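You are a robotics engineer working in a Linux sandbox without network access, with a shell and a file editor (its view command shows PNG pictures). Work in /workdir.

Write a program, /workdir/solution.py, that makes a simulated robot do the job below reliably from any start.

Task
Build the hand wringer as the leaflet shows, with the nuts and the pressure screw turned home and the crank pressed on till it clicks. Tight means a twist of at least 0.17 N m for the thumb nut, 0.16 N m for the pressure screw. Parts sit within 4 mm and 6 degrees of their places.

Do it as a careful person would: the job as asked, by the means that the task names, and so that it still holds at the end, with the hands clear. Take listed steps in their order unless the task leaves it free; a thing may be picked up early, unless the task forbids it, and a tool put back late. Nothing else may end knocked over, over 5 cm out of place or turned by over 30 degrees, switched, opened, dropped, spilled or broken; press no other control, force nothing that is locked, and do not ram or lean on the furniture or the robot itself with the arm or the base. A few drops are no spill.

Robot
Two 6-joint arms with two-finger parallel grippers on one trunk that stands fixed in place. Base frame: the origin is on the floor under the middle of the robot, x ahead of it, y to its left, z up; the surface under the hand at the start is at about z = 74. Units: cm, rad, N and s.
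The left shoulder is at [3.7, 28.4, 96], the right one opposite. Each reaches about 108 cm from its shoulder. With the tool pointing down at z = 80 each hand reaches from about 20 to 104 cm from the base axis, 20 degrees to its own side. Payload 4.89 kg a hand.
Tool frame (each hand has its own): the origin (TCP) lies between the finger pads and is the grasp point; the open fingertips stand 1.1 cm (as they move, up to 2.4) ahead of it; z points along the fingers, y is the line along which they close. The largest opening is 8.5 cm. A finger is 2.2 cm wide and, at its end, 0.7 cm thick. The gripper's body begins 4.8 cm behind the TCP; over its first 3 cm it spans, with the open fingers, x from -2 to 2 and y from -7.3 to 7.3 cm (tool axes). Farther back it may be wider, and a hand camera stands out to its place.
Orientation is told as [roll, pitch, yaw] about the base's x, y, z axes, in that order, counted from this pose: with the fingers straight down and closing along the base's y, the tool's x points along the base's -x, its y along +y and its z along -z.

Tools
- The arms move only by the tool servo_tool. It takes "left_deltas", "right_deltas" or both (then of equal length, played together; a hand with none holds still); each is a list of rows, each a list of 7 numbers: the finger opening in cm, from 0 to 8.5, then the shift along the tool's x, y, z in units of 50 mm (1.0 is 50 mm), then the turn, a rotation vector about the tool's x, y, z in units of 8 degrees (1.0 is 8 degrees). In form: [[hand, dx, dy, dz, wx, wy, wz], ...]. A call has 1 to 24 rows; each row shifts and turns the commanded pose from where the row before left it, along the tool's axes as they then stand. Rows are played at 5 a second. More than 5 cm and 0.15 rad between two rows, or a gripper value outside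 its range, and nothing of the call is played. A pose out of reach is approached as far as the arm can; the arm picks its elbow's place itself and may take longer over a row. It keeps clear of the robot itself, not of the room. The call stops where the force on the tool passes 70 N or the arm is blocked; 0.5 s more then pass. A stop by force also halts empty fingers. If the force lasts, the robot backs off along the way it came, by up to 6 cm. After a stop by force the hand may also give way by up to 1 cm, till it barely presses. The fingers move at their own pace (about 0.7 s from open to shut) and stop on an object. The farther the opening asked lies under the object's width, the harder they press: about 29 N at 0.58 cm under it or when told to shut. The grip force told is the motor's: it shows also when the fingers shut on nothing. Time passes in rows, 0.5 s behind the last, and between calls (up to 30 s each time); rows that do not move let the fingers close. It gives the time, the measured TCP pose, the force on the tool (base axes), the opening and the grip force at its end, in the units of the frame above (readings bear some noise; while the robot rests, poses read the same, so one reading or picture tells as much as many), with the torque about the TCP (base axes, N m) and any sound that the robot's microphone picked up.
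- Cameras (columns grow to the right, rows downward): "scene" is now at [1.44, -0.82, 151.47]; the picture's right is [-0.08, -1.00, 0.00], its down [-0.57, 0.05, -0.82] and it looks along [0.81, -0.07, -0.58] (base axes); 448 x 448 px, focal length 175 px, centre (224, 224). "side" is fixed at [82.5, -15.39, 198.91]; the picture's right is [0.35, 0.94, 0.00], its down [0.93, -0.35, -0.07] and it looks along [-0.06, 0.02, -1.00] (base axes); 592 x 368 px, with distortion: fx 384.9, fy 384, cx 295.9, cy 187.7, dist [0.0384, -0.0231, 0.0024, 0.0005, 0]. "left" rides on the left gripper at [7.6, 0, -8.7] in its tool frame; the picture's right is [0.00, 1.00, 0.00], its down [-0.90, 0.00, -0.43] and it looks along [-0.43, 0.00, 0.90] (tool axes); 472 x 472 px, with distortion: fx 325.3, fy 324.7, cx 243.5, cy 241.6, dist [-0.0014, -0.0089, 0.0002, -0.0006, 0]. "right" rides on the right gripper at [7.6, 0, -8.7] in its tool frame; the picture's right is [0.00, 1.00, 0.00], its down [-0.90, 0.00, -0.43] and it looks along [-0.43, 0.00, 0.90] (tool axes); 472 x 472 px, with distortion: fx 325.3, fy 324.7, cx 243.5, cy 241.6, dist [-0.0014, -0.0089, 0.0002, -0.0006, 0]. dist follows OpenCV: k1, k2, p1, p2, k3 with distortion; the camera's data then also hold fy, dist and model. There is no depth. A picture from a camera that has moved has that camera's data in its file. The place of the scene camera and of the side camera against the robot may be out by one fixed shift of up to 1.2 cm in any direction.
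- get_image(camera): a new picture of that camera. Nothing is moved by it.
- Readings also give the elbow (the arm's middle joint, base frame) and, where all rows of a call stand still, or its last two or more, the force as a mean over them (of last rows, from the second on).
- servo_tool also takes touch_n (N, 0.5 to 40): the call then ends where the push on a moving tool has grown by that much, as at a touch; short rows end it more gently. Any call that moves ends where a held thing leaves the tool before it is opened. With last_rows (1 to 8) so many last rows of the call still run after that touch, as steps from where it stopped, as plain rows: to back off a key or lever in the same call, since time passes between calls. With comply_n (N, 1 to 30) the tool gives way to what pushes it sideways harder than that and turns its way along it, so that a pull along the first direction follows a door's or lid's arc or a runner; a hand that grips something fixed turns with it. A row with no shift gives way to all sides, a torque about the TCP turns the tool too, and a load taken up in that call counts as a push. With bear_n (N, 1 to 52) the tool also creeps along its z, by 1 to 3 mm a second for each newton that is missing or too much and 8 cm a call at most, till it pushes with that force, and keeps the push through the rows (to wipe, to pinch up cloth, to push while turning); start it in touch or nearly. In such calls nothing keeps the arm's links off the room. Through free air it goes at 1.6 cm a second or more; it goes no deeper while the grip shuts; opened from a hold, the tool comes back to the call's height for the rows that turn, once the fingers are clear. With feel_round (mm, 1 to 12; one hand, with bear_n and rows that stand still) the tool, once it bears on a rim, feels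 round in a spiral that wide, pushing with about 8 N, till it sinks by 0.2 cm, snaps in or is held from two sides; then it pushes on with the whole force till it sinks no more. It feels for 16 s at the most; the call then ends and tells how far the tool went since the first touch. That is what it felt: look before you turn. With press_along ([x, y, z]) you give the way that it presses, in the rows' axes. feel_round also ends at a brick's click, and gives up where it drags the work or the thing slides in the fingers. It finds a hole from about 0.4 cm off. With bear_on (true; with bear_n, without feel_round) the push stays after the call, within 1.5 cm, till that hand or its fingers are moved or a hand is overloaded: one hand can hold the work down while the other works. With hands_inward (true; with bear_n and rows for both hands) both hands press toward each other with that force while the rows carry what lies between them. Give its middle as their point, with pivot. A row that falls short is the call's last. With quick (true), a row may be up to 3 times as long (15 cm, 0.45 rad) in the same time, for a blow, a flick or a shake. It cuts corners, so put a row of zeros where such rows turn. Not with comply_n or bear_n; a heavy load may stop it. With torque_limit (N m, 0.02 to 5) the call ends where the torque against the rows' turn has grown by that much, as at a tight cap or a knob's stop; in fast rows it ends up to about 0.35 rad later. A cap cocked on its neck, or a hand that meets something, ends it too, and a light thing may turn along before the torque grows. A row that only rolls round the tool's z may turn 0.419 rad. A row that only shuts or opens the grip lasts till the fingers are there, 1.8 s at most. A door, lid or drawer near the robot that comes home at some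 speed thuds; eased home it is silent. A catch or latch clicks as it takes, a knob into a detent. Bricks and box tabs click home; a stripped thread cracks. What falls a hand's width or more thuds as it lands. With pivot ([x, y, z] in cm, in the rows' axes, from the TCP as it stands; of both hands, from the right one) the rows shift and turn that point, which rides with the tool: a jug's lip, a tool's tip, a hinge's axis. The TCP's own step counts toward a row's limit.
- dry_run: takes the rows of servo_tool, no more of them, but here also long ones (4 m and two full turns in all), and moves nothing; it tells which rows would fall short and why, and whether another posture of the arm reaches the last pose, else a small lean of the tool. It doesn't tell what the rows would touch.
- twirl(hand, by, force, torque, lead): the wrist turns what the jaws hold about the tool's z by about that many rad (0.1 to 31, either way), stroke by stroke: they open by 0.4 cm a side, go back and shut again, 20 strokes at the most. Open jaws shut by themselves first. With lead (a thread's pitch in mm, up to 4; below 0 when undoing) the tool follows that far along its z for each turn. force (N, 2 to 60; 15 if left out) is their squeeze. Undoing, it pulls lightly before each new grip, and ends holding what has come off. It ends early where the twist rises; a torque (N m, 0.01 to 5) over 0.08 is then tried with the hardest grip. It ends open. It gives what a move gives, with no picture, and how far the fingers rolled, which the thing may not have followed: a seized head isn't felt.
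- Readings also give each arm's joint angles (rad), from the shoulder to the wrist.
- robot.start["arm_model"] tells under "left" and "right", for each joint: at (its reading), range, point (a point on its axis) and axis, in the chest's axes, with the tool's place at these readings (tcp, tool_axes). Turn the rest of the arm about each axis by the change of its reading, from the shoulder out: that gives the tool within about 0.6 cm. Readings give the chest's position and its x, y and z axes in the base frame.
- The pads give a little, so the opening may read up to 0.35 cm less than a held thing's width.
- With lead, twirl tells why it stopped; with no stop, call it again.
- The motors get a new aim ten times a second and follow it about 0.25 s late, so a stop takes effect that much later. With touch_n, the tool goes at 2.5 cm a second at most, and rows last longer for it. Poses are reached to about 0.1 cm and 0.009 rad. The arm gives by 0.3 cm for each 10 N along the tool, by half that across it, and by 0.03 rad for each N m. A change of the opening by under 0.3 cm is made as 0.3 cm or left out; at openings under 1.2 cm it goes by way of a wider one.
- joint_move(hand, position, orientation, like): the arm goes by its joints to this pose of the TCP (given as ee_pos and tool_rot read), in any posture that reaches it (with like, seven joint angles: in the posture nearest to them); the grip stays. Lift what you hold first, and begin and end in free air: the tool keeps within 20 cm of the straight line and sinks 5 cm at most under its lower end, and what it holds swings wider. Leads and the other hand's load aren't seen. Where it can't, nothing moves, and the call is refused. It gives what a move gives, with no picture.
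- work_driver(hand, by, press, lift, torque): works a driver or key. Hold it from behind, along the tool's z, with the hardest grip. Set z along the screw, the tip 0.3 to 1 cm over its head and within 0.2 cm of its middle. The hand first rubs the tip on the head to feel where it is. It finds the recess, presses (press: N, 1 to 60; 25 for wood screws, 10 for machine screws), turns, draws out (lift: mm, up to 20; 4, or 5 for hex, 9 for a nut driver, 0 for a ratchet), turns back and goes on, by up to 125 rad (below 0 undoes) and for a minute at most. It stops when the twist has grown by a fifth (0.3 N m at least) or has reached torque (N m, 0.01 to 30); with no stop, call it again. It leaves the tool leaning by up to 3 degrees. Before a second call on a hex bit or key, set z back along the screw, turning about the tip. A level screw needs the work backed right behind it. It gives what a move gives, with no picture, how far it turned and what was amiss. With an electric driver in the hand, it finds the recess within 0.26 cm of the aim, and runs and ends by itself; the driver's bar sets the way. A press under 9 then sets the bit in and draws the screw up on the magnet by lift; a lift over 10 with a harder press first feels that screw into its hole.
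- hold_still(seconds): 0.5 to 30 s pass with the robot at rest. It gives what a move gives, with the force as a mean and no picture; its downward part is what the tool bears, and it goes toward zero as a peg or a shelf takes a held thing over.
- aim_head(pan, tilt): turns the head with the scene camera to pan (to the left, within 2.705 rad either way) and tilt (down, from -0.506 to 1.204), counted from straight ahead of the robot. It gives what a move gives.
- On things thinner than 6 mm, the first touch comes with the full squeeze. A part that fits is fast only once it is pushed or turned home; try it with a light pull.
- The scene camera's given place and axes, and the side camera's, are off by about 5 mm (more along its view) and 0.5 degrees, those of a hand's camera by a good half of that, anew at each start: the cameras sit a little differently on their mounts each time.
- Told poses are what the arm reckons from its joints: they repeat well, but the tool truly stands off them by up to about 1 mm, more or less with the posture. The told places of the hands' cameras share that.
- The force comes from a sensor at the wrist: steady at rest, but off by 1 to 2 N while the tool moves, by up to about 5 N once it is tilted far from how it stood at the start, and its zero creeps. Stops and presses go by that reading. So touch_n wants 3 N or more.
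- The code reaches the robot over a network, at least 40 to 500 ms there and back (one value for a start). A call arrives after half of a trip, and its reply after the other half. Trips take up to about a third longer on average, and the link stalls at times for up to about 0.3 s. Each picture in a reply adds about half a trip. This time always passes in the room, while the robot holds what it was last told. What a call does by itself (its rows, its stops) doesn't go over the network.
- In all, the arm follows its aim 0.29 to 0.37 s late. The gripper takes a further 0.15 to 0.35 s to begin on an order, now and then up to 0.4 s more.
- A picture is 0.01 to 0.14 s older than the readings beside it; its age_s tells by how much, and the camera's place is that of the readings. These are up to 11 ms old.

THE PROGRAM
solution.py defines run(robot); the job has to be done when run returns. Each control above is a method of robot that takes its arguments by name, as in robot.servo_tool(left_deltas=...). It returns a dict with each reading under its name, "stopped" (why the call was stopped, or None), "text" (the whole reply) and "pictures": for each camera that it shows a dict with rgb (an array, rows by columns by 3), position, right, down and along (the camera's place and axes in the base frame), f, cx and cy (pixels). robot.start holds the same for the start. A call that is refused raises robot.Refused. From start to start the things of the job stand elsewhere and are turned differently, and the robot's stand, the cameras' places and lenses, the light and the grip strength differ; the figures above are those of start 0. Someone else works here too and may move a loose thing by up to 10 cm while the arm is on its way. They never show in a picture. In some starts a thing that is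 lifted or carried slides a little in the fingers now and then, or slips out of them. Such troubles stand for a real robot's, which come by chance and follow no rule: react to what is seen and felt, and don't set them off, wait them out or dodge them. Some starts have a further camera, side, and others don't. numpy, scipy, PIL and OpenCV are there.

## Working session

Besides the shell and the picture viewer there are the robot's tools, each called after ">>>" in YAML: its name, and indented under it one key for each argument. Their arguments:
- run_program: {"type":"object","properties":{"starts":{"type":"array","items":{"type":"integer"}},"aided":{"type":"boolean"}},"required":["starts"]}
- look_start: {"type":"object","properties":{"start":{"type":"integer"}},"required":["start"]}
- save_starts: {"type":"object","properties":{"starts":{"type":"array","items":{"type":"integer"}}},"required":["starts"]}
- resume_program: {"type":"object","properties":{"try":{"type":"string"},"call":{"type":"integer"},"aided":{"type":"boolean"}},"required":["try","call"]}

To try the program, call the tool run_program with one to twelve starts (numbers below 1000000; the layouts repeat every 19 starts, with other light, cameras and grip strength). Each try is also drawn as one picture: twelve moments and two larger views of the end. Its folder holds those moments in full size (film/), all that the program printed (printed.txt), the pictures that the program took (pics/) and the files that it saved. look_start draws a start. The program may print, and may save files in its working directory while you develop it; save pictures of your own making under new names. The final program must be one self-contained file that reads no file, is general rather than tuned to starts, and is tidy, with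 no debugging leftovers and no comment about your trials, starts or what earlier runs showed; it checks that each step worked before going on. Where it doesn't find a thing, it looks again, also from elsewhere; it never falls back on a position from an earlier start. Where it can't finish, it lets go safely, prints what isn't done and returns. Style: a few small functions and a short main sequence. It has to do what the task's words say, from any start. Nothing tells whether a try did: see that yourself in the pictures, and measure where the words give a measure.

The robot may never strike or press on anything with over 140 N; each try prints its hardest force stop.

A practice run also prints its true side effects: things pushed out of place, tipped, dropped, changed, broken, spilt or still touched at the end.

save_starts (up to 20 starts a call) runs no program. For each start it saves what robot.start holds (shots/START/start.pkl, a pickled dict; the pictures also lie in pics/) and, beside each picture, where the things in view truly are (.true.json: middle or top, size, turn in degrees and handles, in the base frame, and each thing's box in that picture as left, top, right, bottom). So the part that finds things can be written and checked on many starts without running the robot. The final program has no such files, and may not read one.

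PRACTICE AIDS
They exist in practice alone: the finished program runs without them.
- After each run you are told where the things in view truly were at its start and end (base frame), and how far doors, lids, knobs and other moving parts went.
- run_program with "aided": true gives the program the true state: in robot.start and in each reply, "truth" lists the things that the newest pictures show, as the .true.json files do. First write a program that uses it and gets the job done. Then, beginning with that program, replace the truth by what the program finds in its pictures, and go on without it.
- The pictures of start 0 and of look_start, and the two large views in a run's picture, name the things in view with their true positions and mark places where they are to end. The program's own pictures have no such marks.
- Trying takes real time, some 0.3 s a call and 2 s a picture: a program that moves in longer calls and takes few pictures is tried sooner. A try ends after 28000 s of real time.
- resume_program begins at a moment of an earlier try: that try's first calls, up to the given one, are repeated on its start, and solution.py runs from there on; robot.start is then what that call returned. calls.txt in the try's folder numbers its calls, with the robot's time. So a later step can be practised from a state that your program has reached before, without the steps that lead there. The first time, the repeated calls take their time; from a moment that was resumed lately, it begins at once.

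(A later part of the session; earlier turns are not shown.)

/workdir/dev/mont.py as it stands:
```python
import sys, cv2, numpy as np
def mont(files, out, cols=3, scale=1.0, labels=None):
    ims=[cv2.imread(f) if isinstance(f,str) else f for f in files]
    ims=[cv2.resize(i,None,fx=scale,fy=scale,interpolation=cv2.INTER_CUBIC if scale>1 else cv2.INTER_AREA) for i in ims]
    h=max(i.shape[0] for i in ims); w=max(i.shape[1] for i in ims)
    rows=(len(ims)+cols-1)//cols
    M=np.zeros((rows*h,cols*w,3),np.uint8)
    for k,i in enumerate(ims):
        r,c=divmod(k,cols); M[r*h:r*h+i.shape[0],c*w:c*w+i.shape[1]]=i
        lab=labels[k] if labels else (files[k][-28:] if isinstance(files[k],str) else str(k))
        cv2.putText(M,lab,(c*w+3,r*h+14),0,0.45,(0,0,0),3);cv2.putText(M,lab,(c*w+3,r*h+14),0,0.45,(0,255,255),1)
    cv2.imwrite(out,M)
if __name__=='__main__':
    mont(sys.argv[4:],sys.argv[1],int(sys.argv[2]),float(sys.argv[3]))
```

```bash
cd /workdir; cat src/e_search.py src/f_handling.py; cat dev/lib.py
```

```text
# ---------------------------------------------------------------- finding things on the table

CELL, BINS = 0.2, 8


def tint(rgb):
    """Brightness, redness and blueness, such that the light's colour and strength only add to them."""
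    r, g, b = np.moveaxis(np.log(np.asarray(rgb, np.float32) + 12), -1, 0)
    return np.stack([g, r - g, b - g], -1)


def colours(view, points):
    return cv2.remap(view.rgb, view.project(points)[None].astype(np.float32), None, cv2.INTER_LINEAR)[0]


def template(shape, rest, count=48):
    """Points and directions along those low and level edges of a resting shape that show from above."""
    eye = apply(inv(rest), (3, 2, 400))
    seen = shape.facing(eye)
    seen = seen[~shape.hides(eye, shape.points[seen], 0.01) & (np.abs(shape.along[seen] @ rest[2, :3]) < 0.35)
                & (apply(rest, shape.points[seen])[:, 2] < 9)]
    points, along = apply(rest, shape.points[seen]), shape.along[seen] @ rest[:3, :3].T
    chosen, distance = [], 1e3 + points[:, 2]
    while len(chosen) < min(count, len(seen)):
        chosen.append(distance.argmax())
        distance = np.minimum(distance, np.linalg.norm((points - points[chosen[-1]])[:, :2], axis=1))
    return points[chosen], np.arctan2(along[chosen, 1], along[chosen, 0])


def clear_edges(picture):
    """For each direction, how clear an edge of that direction runs through each pixel (0 to 1)."""
    gx, gy = (cv2.Scharr(picture, -1, *d) / 32 for d in ((1, 0), (0, 1)))
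    xx, xy, yy = (np.einsum("ijc,ijc->ij", a, b) for a, b in ((gx, gx), (gx, gy), (gy, gy)))
    angles = np.arange(BINS, dtype=np.float32)[:, None, None] * PI / BINS
    across = np.sqrt(np.abs(xx * np.sin(angles) ** 2 - xy * np.sin(2 * angles) + yy * np.cos(angles) ** 2))
    clearness = np.maximum(across - np.roll(across, BINS // 2, axis=0) - 2, 0)
    return clearness / (clearness + 8)


class Chart:
    """What some views show of a patch of the table, redrawn as seen from straight above."""

    def __init__(self, bench, views, outlines):
        self.bench, self.views, self.low, self.layers = bench, views, np.vstack(outlines).min(0), {}
        self.size = 8 * np.ceil((np.vstack(outlines).max(0) - self.low) / CELL / 8).astype(int)
        self.inside = self.mask(outlines, 7)
        self.hiding = [(shape, T) for shape, T in bench.obstacles() if shape.high[2] > 15]
        nodes = np.stack(np.meshgrid(*map(np.arange, self.size // 8)), -1)
        self.nodes = np.insert(self.low + CELL * (3.5 + 8 * nodes), 2, bench.table, axis=2)

    def mask(self, outlines, border):
        cells = np.zeros(self.size[::-1], np.uint8)
        for outline in outlines:
            cv2.fillConvexPoly(cells, np.int32((outline - self.low) / CELL), 1)
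        return cv2.erode(cells, np.ones((border, border)), borderValue=0)

    def patches(self, cells, width):
        """The rectangles round those patches of cells that are wider than this, the largest first."""
        cells = cv2.morphologyEx(np.uint8(cells), cv2.MORPH_OPEN, np.ones((int(width / CELL),) * 2))
        contours = sorted(cv2.findContours(cells, cv2.RETR_EXTERNAL, cv2.CHAIN_APPROX_SIMPLE)[0], key=cv2.contourArea)
        return [np.float32(self.low + CELL * cv2.boxPoints(cv2.minAreaRect(c))) for c in contours[::-1]]

    def redrawn(self, height):
        """For each view: the cells that it covers, its picture of the plane at that height, and where that holds."""
        nodes = self.nodes + height * Z
        for view in self.views:
            free = np.uint8(view.clear(nodes.reshape(-1, 3), self.hiding).reshape(nodes.shape[:2]))
            x, y, w, h = cv2.boundingRect(free)
            if w > 2 and h > 2:
                uv = cv2.resize(view.project(nodes[y:y + h, x:x + w]).astype(np.float32), None, fx=8, fy=8)
                valid = cv2.resize(np.float32(free[y:y + h, x:x + w]), None, fx=8, fy=8) > 0.6
                valid[:5] = valid[-5:] = valid[:, :5] = valid[:, -5:] = False
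                picture = cv2.remap(view.rgb, uv, None, cv2.INTER_LINEAR)
                yield np.s_[..., 8 * y:8 * (y + h), 8 * x:8 * (x + w)], picture, valid

    def mean(self, height, measure, depth=1):
        """A measure of the pictures of the plane at that height, as a mean over the views."""
        total, count = np.zeros((depth, *self.size[::-1]), np.float32), np.full(self.size[::-1], 0.3, np.float32)
        for cells, picture, valid in self.redrawn(height):
            total[cells] += valid * measure(picture)
            count[cells] += valid
        return total / count

    def table_top(self):
        """The tint of the table top, its outline, and the outlines of the bulky things on it."""
        tints = np.vstack([tint(picture[valid][::50]) for _, picture, valid in self.redrawn(0)])
        wood = tint(WOOD)
        for width in 0.3, 0.15, 0.1, 0.1:
            wood = np.median(tints[np.linalg.norm((tints - wood) * (0.2, 1.5, 1), axis=1) < width], axis=0)
        share = self.mean(0, lambda picture: np.linalg.norm((tint(picture) - wood) * (0.1, 1.5, 1), axis=2) < 0.17)[0]
        rim = self.patches(share > 0.5, 2)[0]
        bulky = self.patches((share < 0.6) & self.mask([rim], 9), 7)
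        return wood, rim, [patch + 4 * unit(patch - patch.mean(0)) for patch in bulky]

    def layer(self, height):
        """For each direction and cell: how clearly the views agree on an edge at that height."""
        if height not in self.layers:
            self.layers[height] = self.mean(height, clear_edges, BINS) * self.inside
        return self.layers[height]

    def scan(self, shape, rest, count):
        """The likeliest poses of a resting shape."""
        points, directions = template(shape, rest)
        (width, height), (best, best_yaw) = self.size, np.zeros((2, *self.size[::-1]), np.float32)
        for yaw in np.arange(0, 2 * PI, 0.4 / np.linalg.norm(points[:, :2], axis=1).max()):
            total = np.zeros_like(best)
            for point, direction in zip(apply(spin(Z, yaw), points), directions + yaw):
                edges = self.layer(round(2 * point[2]) / 2)[round(direction * BINS / PI) % BINS]
                (left, up), (right, down) = (np.clip(np.round(s * point[:2] / CELL), 0, self.size).astype(int) for s in (1, -1))
                total[down:height - up, right:width - left] += edges[up:height - down, left:width - right]
            best_yaw[total > best] = yaw
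            best = np.maximum(best, total)
        for _ in range(count):
            cell = cv2.minMaxLoc(best)[3]
            cv2.circle(best, cell, int(2.0 / CELL), 0, -1)
            yield pose((*(self.low + CELL * np.array(cell)), self.bench.table), best_yaw[cell[::-1]] * Z) @ rest

    def examine(self, kind, T):
        """How well a thing of this kind explains what the views show near this pose, and its exact pose."""
        inner, centre = apply(T, kind.shape.inner), apply(T, kind.shape.centre)
        shown = [(view, view.clear(inner, self.hiding)) for view in self.views]
        shown = sorted((s for s in shown if s[1].mean() > 0.4),
                       key=lambda s: np.linalg.norm(s[0].pose[:3, 3] - centre) / s[1].mean())[:5]
        if not shown:
            return 0.0, T
        seen = np.mean([tint(colours(view, inner[free])).mean(0) for view, free in shown], axis=0)
        off = seen - self.bench.wood - tint(kind.colour) + tint(WOOD)
        likeness = np.exp(-0.5 * np.sum(np.square(off / (0.5, 0.13, 0.3))))
        if likeness < 0.3:
            return 0.0, T
        spread = [0.2, 0.2, 0.04, 0.002, 0.002, 0.25 / kind.shape.radius]
        fit = Fit([(view, kind.shape) for view, _ in shown], T, shift(*centre), spread, self.hiding, tries=1)
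        kind.debug = getattr(kind, "debug", []) + [(fit.score, likeness, off, len(shown), fit.pose)]  # dev
        return fit.score * likeness, fit.pose

    def find(self, rests):
        """Adds the things that are still missing on the bench, given pairs of a kind and a way to rest."""
        found = [(*self.examine(kind, T), kind) for kind, rest in rests if self.bench.missing(kind)
                 for T in self.scan(kind.shape, rest, 10)]
        for merit, T, kind in sorted(found, key=lambda f: -f[0]):
            others = self.bench.obstacles(*self.bench.loose(CRADLE, *[STAND] * (kind is SCREW)))
            if merit > 0.25 and self.bench.missing(kind) and clearance([(kind.shape, T)], others) > -0.35:
                self.bench.things.append(Thing(kind, T))
                note("found", kind.name, round(merit, 2), fmt(T))  # dev


def rectangle(low, high):
    return np.float32([low, (high[0], low[1]), high, (low[0], high[1])])


def overviews(bench, xs, ys):
    """Pictures from straight above a grid of places, taken in a zigzag."""
    places = [np.array([x, y, bench.table]) for k, y in enumerate(ys) for x in xs[::(-1) ** k]]
    return [bench.look_from(place + 44 * Z, place) for place in places]


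def find_parts(bench, views, patch):
    """Looks for all missing parts: first as they are laid out, then as they may have fallen."""
    chart = Chart(bench, views, [patch])
    chart.find([(kind, rest) for kind in [STAND, *PARTS] for rest in kind.usual_rests])
    chart.find([(kind, raised(rest, height)) for kind in PARTS for rest in kind.rests for height in (0, BASE_TOP)])


def survey(bench):
    """Finds the table and all things on it. A second round looks from other places for what is missing."""
    views = []
    for xs, ys in ((46, 68, 90), (60, 40, 20, 4, -4, -24, -44, -64)), ((40, 57, 79, 96), (-74, -54, -34, -14, 12, 32, 52)):
        views += overviews(bench, xs, ys)
        bench.wood, bench.rim, bulky = Chart(bench, views, [rectangle((20, -110), (145, 110))]).table_top()
        Chart(bench, views, bulky or [bench.rim]).find([(FRAME, np.eye(4)), (LEAFLET, np.eye(4))])
        find_parts(bench, views, bench.rim)
        if not any(map(bench.missing, [FRAME, *PARTS])):
            break
    if bench.missing(FRAME):
        raise Trouble("the frame is nowhere to be seen")
    bench.frame, rollers = bench.loose(FRAME)[0], bench.loose(DRIVE_ROLLER, TOP_ROLLER)
    if len(rollers) == 2 and bench.missing(CRADLE):
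        middle = (rollers[0].pose + rollers[1].pose)[:2, 3] / 2
        bench.things.append(Thing(CRADLE, pose((*middle, bench.table), yaw_of(rollers[0].pose) * Z)))


def find_front(bench):
    """Turns the frame's axes so that its lettered side is the front."""
    for T in sorted((bench.frame.pose @ turn for turn in HALF_TURNS), key=lambda T: apply(T, -Y)[0]):
        try:
            view = bench.look_from(apply(T, (0, -24, 26)), apply(T, (0, -7, 1)))
        except Trouble:
            continue
        T = Fit([(view, FRAME.shape)], T, T, [0.2, 0.2, 0.1, 0.002, 0.002, 0.005], bench.obstacles(bench.frame)).pose
        edge = apply(T, box(np.arange(-11, 11, 0.1), (-7,), (0.8, 0.95, 1.1)))
        light, free = tint(colours(view, edge))[:, :2].sum(1), view.clear(edge, bench.obstacles(bench.frame))
        middle = np.abs(apply(inv(T), edge)[:, 0]) < 5
        if free[middle].mean() > 0.5 and free[~middle].any():
            contrast = np.percentile(light[free & middle], 85) - np.median(light[free & ~middle])
            note("lettering", round(contrast, 2))  # dev
            if (contrast > 0.3) != (T[:3, 1] @ bench.frame.pose[:3, 1] > 0):
                bench.frame.pose = bench.frame.pose @ spin(Z, PI)
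            return
    raise Trouble("the frame's lettering can't be seen")


def look_again(bench, lost):
    """Finds a lost thing near its last place, or else anywhere, and brings its neighbours up to date."""
    bench.things.remove(lost)
    x, y = lost.pose[:2, 3]
    near = overviews(bench, np.clip((x - 11, x + 11), 40, 96), (y + 11, y - 11))
    patch = cv2.intersectConvexConvex(rectangle((x - 22, y - 22), (x + 22, y + 22)), bench.rim)[1]
    if patch is not None:
        stale = [thing for thing in bench.loose(*PARTS) if np.abs(thing.pose[:2, 3] - (x, y)).max() < 17
                 and all(hand.held is not thing for hand in bench.hands)]
        bench.things = [thing for thing in bench.things if thing not in stale]
        find_parts(bench, near, patch[:, 0])
        for thing in stale:
            if bench.missing(thing.kind) and clearance([(thing.shape, thing.pose)], bench.obstacles()) > -0.35:
                bench.things.append(thing)
    if bench.missing(lost.kind):
        survey(bench)


def find_frame(bench):
    """Measures the frame's pose afresh from above, also if it has been moved."""
    T = bench.frame.pose
    views = [bench.look_from(apply(T, (x, 0, 44)) - 10 * X, apply(T, (x, 0, 0))) for x in (-9, 9)]
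    others = bench.obstacles(bench.frame)
    fit = Fit([(view, FRAME.shape) for view in views], T, T, [0.6, 0.6, 0.03, 0.001, 0.001, 0.03], others, 5)
    score, T = fit.score, fit.pose
    if score < 0.35:
        chart = Chart(bench, views, [rectangle(T[:2, 3] - 28, T[:2, 3] + 28)])
        chart.hiding = []
        score, T = max((chart.examine(FRAME, P) for P in chart.scan(FRAME.shape, np.eye(4), 6)), key=lambda f: f[0])
    note("frame", round(score, 2), fmt(T))  # dev
    if score < 0.2:
        raise Trouble("the frame can't be made out")
    bench.frame.pose = min((T @ turn for turn in HALF_TURNS), key=lambda P: gap(P, bench.frame.pose)[1])


# ---------------------------------------------------------------- planning how to carry a part

LEANS = (0, 0.2, -0.2, 0.4, -0.4, 0.6, -0.6, 0.8, -0.8, 1.0, -1.0, 1.17, -1.17)


class Grip:
    """One way to take a part that lies at T: `tool` is the pose of the tool in the part's axes."""

    def __init__(self, hand, T, pinch, flip, lean):
        point, axis, self.width = pinch
        point, across = apply(T, point), flip * T[:3, :3] @ axis
        tips = max(point[2] - 0.8, hand.bench.table + 0.12)
        tool = shift(*point[:2], tips + 0.8 * np.cos(lean) + 1.1 * abs(np.sin(lean)))
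        tool[:3, :3] = np.array([unit(np.cross(across, Z)), across, unit(Z - across[2] * across)]).T
        self.hand, self.pinch, self.lean, self.wide = hand, pinch, lean, min(8.5, self.width + 1.4)
        self.tool = inv(T) @ tool @ spin(Y, lean) @ DOWN @ shift(z=0.8 - fingertip(self.width))


def grips(bench, kind, T):
    """The grips with which an arm can reach a part at this pose, each with its awkwardness."""
    for hand, pinch, flip, lean in itertools.product(bench.hands, kind.pinches, (1, -1), LEANS):
        if abs(T[2, :3] @ pinch[1]) < 0.3:
            grip, best = Grip(hand, T, pinch, flip, lean), kind.pinches[0]
            cost = abs(lean) + 0.1 * np.linalg.norm(pinch[0] - best[0]) + 1.5 * (pinch[2] != best[2])
            cost += strain(hand, T @ grip.tool) + strain(hand, raised(T @ grip.tool, 5))
            if cost < np.inf:
                yield cost, grip


class Aim:
    """Where a part is to go: the poses that will do, the way in (a shift back from them), and the tool's most tilt."""

    def __init__(self, goals, entry, tilt=1.2, offset=np.inf):
        self.goals, self.entry, self.tilt, self.offset = goals, entry, tilt, offset


def plan_carry(bench, thing, start, aim):
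    """The handiest grip that takes the thing up at the start and in to one of the goals, and that goal; or None."""
    options, others = [], bench.obstacles(thing)
    for cost, grip in grips(bench, thing.kind, start):
        for goal in aim.goals if abs(grip.pinch[0][0]) < aim.offset else ():
            put = goal @ grip.tool
            tilt = np.arccos(np.clip(-put[2, 2], -1, 1))
            if tilt < aim.tilt:
                options.append((cost + tilt + 2.5 * np.arccos(min(1, goal[2, 2])) + strain(grip.hand, put)
                                + strain(grip.hand, shift(*aim.entry) @ put), grip, goal))
    options = sorted((o for o in options if o[0] < np.inf), key=lambda o: o[0])

    @functools.lru_cache(maxsize=None)
    def takes(grip, need):
        way = [raised(start @ grip.tool, height) for height in (0, 2, 5)]
        return grip.hand.can_pass(way, grip.wide, others + [(thing.shape, start)], need)

    for need in 0.3, 0.05:
        for _, grip, goal in options:
            way = [shift(*share * aim.entry) @ goal @ grip.tool for share in np.linspace(0, 1, 5)]
            if takes(grip, need) and grip.hand.can_pass(way, grip.width + 0.6, others, need):
                return grip, goal
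    return None


def free_places(bench, thing, rest, near, avoid=(), count=6):
    """Some poses, in a few spots near the given one, in which the thing can lie with room round it."""
    low = bench.rim.min(0) - 20
    free = cv2.fillConvexPoly(np.zeros((200, 200), np.uint8), np.int32(bench.rim - low), 1)
    for shape, T in [*bench.obstacles(thing), *avoid]:
        cv2.fillConvexPoly(free, cv2.convexHull(np.int32(np.round(apply(T, shape.corners)[:, :2] - low))), 0)
    room, spots = cv2.distanceTransform(free, cv2.DIST_L2, 5), []
    footprints = [(turn, np.int32(np.round(apply(turn @ rest, thing.shape.probes)[:, :2]))) for turn in turns(Z, 8)]
    for cell in sorted(np.argwhere(room > 4)[:, ::-1], key=lambda cell: np.linalg.norm(cell + low - near)):
        if len(spots) < count and all(np.linalg.norm(cell - spot) > 8 for spot in spots):
            fitting = [turn for turn, cells in footprints if room[tuple((cells + cell).T[::-1])].min() > 3]
            spots += [cell] * bool(fitting)
            yield from (shift(*(cell + low), bench.table) @ turn @ rest for turn in fitting)


def plan_stopover(bench, thing, aim, near, avoid=()):
    """A carry to a place on the table from which the thing can go on to its aim, at worst by one more stop."""
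    places = [place for rest in thing.kind.rests for place in free_places(bench, thing, rest, near, avoid)
              if thing.kind is not SCREW or abs(place[2, 2]) < 0.5]
    onward = functools.lru_cache(maxsize=None)(lambda k: plan_carry(bench, thing, places[k], aim))
    firsts = []
    for k, place in enumerate(places):
        firsts.append(plan_carry(bench, thing, thing.pose, Aim([place], 4 * Z)))
        if firsts[k] and onward(k):
            return firsts[k]
    good = Aim(list(itertools.islice((place for k, place in enumerate(places) if onward(k)), 12)), 4 * Z)
    return next((first for first in firsts if first and plan_carry(bench, thing, first[1], good)), None)


# ---------------------------------------------------------------- picking up and putting down

ON_TABLE = 0.3, 0.3, 0.03, 0.002, 0.002, 0.06
STEADY = 0.12, 0.12, 0.08, 0.002, 0.002, 0.015
FIRMLY_HELD = 0.07, 0.04, 0.07, 0.01, 0.012, 0.015
LOOSELY_HELD = 0.35, 0.06, 0.35, 0.02, 0.12, 0.04


def sight(bench, thing, views, spread):
    """Fits a thing that should be near its last known pose."""
    T = bench.place_of(thing)
    spread = np.array(spread) * np.r_[[1] * 5, min(1, 4 / thing.shape.radius)]
    fit = Fit([(view, thing.shape) for view in views], T, shift(*T[:3, 3]), spread, bench.obstacles(thing))
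    note("sight", thing.kind.name, fit.step.round(3), round(fit.score, 2), round(fit.evidence), fmt(fit.pose))  # dev
    show(thing.kind.name, views[-1], [(thing.shape, fit.pose)], others=bench.obstacles(thing))  # dev
    return fit


def sight_frame(bench, view):
    """The frame's pose as this view has it."""
    fit = sight(bench, bench.frame, [view], STEADY)
    if fit.evidence > 40 and fit.score < 0.2:
        raise Trouble("the frame isn't where it was", bench.frame)
    bench.frame.pose = between(bench.frame.pose, fit.pose, 0.5)
    return fit.pose


def sight_held(hand, view):
    """Finds how the held thing now sits between the fingers, which it may have slid in."""
    thing, pads = hand.held, view.tool @ shift(z=fingertip(view.opening) - 0.8)
    firm, loose = (Fit([(view, thing.shape)], view.tool @ hand.hold, pads, s) for s in (FIRMLY_HELD, LOOSELY_HELD))
    fit = loose if loose.score > firm.score + 0.08 else firm
    note("held", thing.kind.name, *[(f.step.round(2).tolist(), round(f.score, 2)) for f in (firm, loose)], "SLID" * (fit is loose))  # dev
    show("held", view, [(thing.shape, fit.pose)])  # dev
    if fit.score < 0.15:
        raise Trouble(f"the {thing.kind.name} sits askew in the fingers")
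    thing.pose, hand.hold = fit.pose, inv(view.tool) @ fit.pose


def short_of(hand, goal, way):
    return (goal[:3, 3] - hand.pose[:3, 3]) @ way


def close_on(hand, take, grip, thing):
    """Lowers the open fingers round a thing and shuts them on it."""
    hand.move(raised(take, 3), 2, opening=grip.wide)
    if hand.move(take, 0.5, touch_n=6) and short_of(hand, take, -Z) > 0.3:
        hand.move(raised(hand.aim, 4))
        raise Trouble(f"the fingers touched something on the way to the {thing.kind.name}", thing)
    hand.gripped = hand.grip(grip.width - 1.0)
    if abs(hand.gripped - grip.width + 0.15) > 0.45:
        hand.grip(min(8.5, max(grip.wide, hand.gripped + 0.7)))
        hand.move(raised(hand.aim, 5))
        raise Trouble(f"the fingers missed the {thing.kind.name}", thing)


def pick(bench, thing, grip):
    hand = grip.hand
    hand.travel(hand.within_reach(raised(thing.pose @ grip.tool, 5 + 0.5 * thing.shape.radius)), 8.5)
    fit = sight(bench, thing, [hand.look()], ON_TABLE)
    if fit.score < 0.3:
        raise Trouble(f"the {thing.kind.name} isn't where it was", thing)
    thing.pose = fit.pose
    close_on(hand, thing.pose @ grip.tool, grip, thing)
    hand.held, hand.hold = thing, inv(hand.pose) @ thing.pose
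    hand.move(raised(hand.aim, 4), 1.0)
    sight_held(hand, hand.look())


def let_go(hand, away, seat=None):
    """Opens the fingers a little and draws them away by a shift."""
    thing, hand.held = hand.held, None
    thing.seat = seat
    hand.grip(hand.reading("opening") + 0.8)
    hand.move(shift(*away) @ hand.aim, 1.5, touch_n=10)


def put_down(bench, hand, place):
    """Sets the held thing down on the table."""
    thing = hand.held
    hand.travel(raised(place @ inv(hand.hold), 4))
    sight_held(hand, hand.look())
    target = place @ inv(hand.hold)
    hand.move(raised(target, 1.5), 0.6, touch_n=5) or hand.move(raised(target, -0.3), 0.2, touch_n=4)
    if short_of(hand, target, -Z) > 0.8:
        hand.move(raised(hand.aim, 4))
        raise Trouble(f"something is in the way of putting the {thing.kind.name} down")
    let_go(hand, 5 * Z)
    thing.pose = place


def move_aside(bench, thing, aim, near, avoid=()):
    carry = plan_stopover(bench, thing, aim, near, avoid)
    if not carry:
        raise Trouble(f"no hand can get the {thing.kind.name} to a better place", thing)
    note("stopover", thing.kind.name, carry[0].hand.name, carry[0].lean, fmt(thing.pose), "->", fmt(carry[1]))  # dev
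    pick(bench, thing, carry[0])
    put_down(bench, carry[0].hand, carry[1])


def fetch(bench, kind, aim):
    """Picks up a part with a grip that can take it to its aim, if need be after setting it down on the way."""
    for _ in range(4):
        if not bench.loose(kind):
            survey(bench)
        things = sorted(bench.loose(kind), key=lambda thing: gap(thing.pose, aim.goals[0])[0])
        if not things:
            raise Trouble(f"no {kind.name} is to be seen")
        for thing in things:
            carry = plan_carry(bench, thing, thing.pose, aim)
            if carry:
                note("carry", kind.name, carry[0].hand.name, carry[0].lean, carry[0].pinch[0], fmt(carry[1] @ carry[0].tool))  # dev
                pick(bench, thing, carry[0])
                return carry[0].hand, carry[1]
        move_aside(bench, things[0], aim, (55, 0.7 * aim.goals[0][1, 3] + 0.3 * things[0].pose[1, 3]))
    raise Trouble(f"no grip takes the {kind.name} to its place")


def press(hand, goal, way, limit, done):
    """Pushes toward the goal, step by step, till `done` or the force passes the limit. Gives the distance left."""
    idle, left = hand.reading("wrist_force"), short_of(hand, goal, way)
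    for _ in range(45):
        before, step = left, np.clip(left, 0.25, 1.0 if limit > 30 else 0.25)
        stopped = hand.play([shift(*way * step * share) @ hand.aim for share in (0.5, 1)])
        left, force = short_of(hand, goal, way), (idle - hand.reading("wrist_force")) @ way
        note("   press", round(left, 2), (hand.reading("wrist_force") - idle).round(1))  # dev
        if stopped or force > limit or left < -0.6 or done(left, before - left, force):
            break
    return left


def bottomed(left, headway, force):
    return left < 0.3 and headway < 0.1 and force > 6


def empty_hand(bench, hand):
    """Puts what the hand holds down on a free spot."""
    thing = hand.held
    rest = min(thing.kind.rests, key=lambda rest: -rest[2, :3] @ thing.pose[2, :3])
    level = Rotation.align_vectors([Z], [thing.pose[:3, :3] @ rest[2, :3]])[0].as_matrix() @ thing.pose[:3, :3]
    places = [P for P in free_places(bench, thing, rest, thing.pose[:2, 3] - (15, 0)) if strain(hand, P @ inv(hand.hold)) < 3]
    for place in sorted(places, key=lambda P: -np.trace(P[:3, :3].T @ level))[:8]:
        with contextlib.suppress(Trouble):
            return put_down(bench, hand, place)
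        if not hand.held:
            break
    raise Trouble(f"the {thing.kind.name} couldn't be put down", None if hand.held else thing)


def recover(bench, trouble):
    """After a trouble: frees the hands and brings what is known up to date."""
    for hand in bench.hands:
        hand.aim = hand.pose
        if hand.held:
            empty_hand(bench, hand)
    if trouble.thing in bench.loose(*PARTS):
        look_again(bench, trouble.thing)
    elif bench.frame:
        find_frame(bench)


def insist(bench, step, *arguments):
    """Does a step; after any trouble it tidies up and tries again, a few times."""
    trouble = None
    for _ in range(6):
        try:
            if trouble:
                recover(bench, trouble)
            return step(bench, *arguments)
        except bench.robot.Refused as refusal:
            trouble = Trouble(f"a move was refused ({refusal})")
        except Trouble as new:
            trouble = new
        print(f"Trouble: {trouble}.")
        note("TROUBLE", trouble, bench.reply["time_s"])  # dev
    raise trouble
"loads src/*.py into this namespace + dev helpers"
import glob,json,sys,pickle,time,os
sys.path.insert(0,'/workdir/dev')
for _f in sorted(glob.glob('/workdir/src/*.py')): exec(compile(open(_f).read(),_f,'exec'))
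from mont import mont
def load(path):
    path=path.replace('.png','')
    d=json.load(open(path+'.json')); d['rgb']=cv2.imread(path+'.png')[:,:,::-1].copy(); return d
def told(p):
    T=shift(*p['position']);T[:3,:3]=Rotation.from_matrix(np.array([p[k] for k in ('right','down','along')]).T).as_matrix();return T
def draw(view,items,s=4,pad=14,others=(),size=600,crop=True):
    "items: [(shape,T)]"
    uvs=[view.project(apply(T,sh.points[[k for k in view.edges(sh,T,others) if sh.length[k]>0]])).reshape(-1,2) for sh,T in items]
    uv=np.vstack(uvs) if uvs else np.zeros((0,2))
    H,W=view.rgb.shape[:2]
    lo,hi=(np.maximum(uv.min(0)-pad,0).astype(int),np.minimum(uv.max(0)+pad,(W-1,H-1)).astype(int)) if crop and len(uv) else (np.zeros(2,int),np.array((W,H)))
    s=min(s,size/max(hi-lo))
    im=cv2.resize(view.rgb[lo[1]:hi[1],lo[0]:hi[0],::-1].astype(np.uint8),None,fx=s,fy=s,interpolation=cv2.INTER_CUBIC)
    for uv,c in zip(uvs,[(255,0,255),(255,255,0),(0,0,255),(0,255,0),(255,0,0)]*9):
        for p in (uv-lo+.5)*s-.5: cv2.circle(im,tuple(np.round(p*8).astype(int)),5,c,-1,cv2.LINE_AA,3)
    return cv2.rotate(im,cv2.ROTATE_180)
def at(x,y,z,deg): return pose((x,y,z),(0,0,np.radians(deg)))
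def fmt(T): return '%s %s'%(T[:3,3].round(2),np.degrees(Rotation.from_matrix(T[:3,:3]).as_euler('xyz')).round(1))
LOG=None
def note(*a):
    global LOG
    if LOG is None: LOG=open('log.txt' if 'runs' in os.getcwd() else os.devnull,'a')
    print(*a,file=LOG,flush=True)
def log(hand,n,options):
    r=hand.reply;e=hand.pose[:3,3]-hand.aim[:3,3]
    note('  %6.1f %s %d rows %s at %s err %s F %s T %s open %.2f/%.2f grip %.0f %s %s'%(r['time_s'],hand.name[0],n,options or '',hand.pose[:3,3].round(2),e.round(2),hand.reading('wrist_force'),hand.reading('torque'),hand.reading('opening'),hand.opening,hand.reading('grasp_force'),(r['stopped'] or '')[:75],
       {k:v for k,v in r.items() if k not in ('text','pictures','truth','stopped','time_s','arm_model') and not k.startswith(('left_','right_','chest','head','left j','right j'))} or ''))
VIEWS=[0]
def log_view(hand,view):
    VIEWS[0]+=1;view.number=VIEWS[0]
    os.makedirs('views',exist_ok=True)
    pickle.dump(dict(rgb=view.rgb.astype(np.uint8),f=view.focal[0],fy=view.focal[1],cx=view.middle[0],cy=view.middle[1],dist=view.dist,pose=view.pose,tool=view.tool,opening=view.opening,hand=hand.name,mount=hand.mount),open('views/%03d.pk'%view.number,'wb'))
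    note('  view',view.number,hand.name,'tool-vs-reading',(inv(hand.pose)@view.tool)[:3,3].round(3),turn_of(inv(hand.pose)@view.tool).round(4))
def load_view(path):
    d=pickle.load(open(path,'rb'));v=View(d,d['pose'],[(hand_shape(round(d['opening'],1),False),d['tool'])]);v.tool,v.opening,v.hand,v.number=d['tool'],d['opening'],d['hand'],int(path[-6:-3]);return v
def show(name,view,items,**kw):
    os.makedirs('over',exist_ok=True);cv2.imwrite('over/%03d_%s.jpg'%(view.number,name),draw(view,items,**kw))
def ortho(view,T,xs,ys,ppc=60,grid=True):
    "rectify plane z=0 of T; grid every cm"
    x=np.arange(xs[0],xs[1],1/ppc);y=np.arange(ys[1],ys[0],-1/ppc)
    P=np.stack([*np.meshgrid(x,y),np.zeros((len(y),len(x)))],-1)
    im=cv2.remap(view.rgb,view.project(apply(T,P)).astype(np.float32),None,cv2.INTER_CUBIC).clip(0,255).astype(np.uint8)[:,:,::-1].copy()
    if grid:
        for a in np.arange(np.ceil(xs[0]*2)/2,xs[1],.5):
            for b in np.arange(np.ceil(ys[0]*2)/2,ys[1],.5):
                cv2.circle(im,(int(round((a-xs[0])*ppc)),int(round((ys[1]-b)*ppc))),2 if a%1==0 and b%1==0 else 1,(0,0,255) if a==0 or b==0 else (255,255,0),-1)
    return im
```

```bash
cd /workdir; ls dev dev/exp dev/tmp | head -120; cat dev/lg.sh dev/par.sh; ls runs
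```

```text
dev:
__pycache__
bot.py
cam.py
exp
geom_models.py
geomfit.py
lg.sh
lib.py
mont.py
par.sh
rect.py
t1.py
t2.py
t3.py
t4.py
t5.py
t6.py
t7.py
t8.py
tmp

dev/exp:
common.py

dev/tmp:
a.jpg
a.png
b.png
c.png
c1.py
c10.py
c2.py
c3.py
c4.py
c5.py
c6.py
c7.py
c8.py
c9.py
frame.pk
layout_023_start0.pk
layout_023_start16.pk
layout_023_start18.pk
layout_023_start2.pk
layout_023_start6.pk
layout_023_start8.pk
left.pk
m.png
o1
o2
right.pk
#!/bin/bash
# lg.sh run from-pattern nth lines : compact log
awk -v p="$2" -v n="$3" '$0~p{c++} c>=n' /workdir/runs/$1_*/log.txt | grep -v "  view" | sed 's/ rows//; s/err \[[^]]*\]//; s/{.touch_n.: /t/; s/  */ /g; s/stopped in row/STOP/; s/(right hand): //; s/(left hand): //; s/the force on the tool changed.*/touch/' | cut -c1-${5:-150} | head -${4:-60}
#!/bin/bash
# par.sh script args... : run script once per arg, 2 at a time, outputs kept together
s=$1; shift
printf '%s\n' "$@" | OMP_NUM_THREADS=1 OPENBLAS_NUM_THREADS=1 xargs -P2 -I{} sh -c "python3 $s {} > /tmp/par_\$\$.txt 2>&1; cat /tmp/par_\$\$.txt; rm /tmp/par_\$\$.txt"
002_start0
003_start1
004_start1
005_start1
006_start1
007_start1
008_start1
009_start1
010_start1
011_start1
012_start1
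013_start1
014_start1
015_start1
016_start1
017_start1
018_start1
019_start1
020_start1
021_start1
022_start1
023_start0
023_start16
023_start18
023_start2
023_start6
023_start8
```

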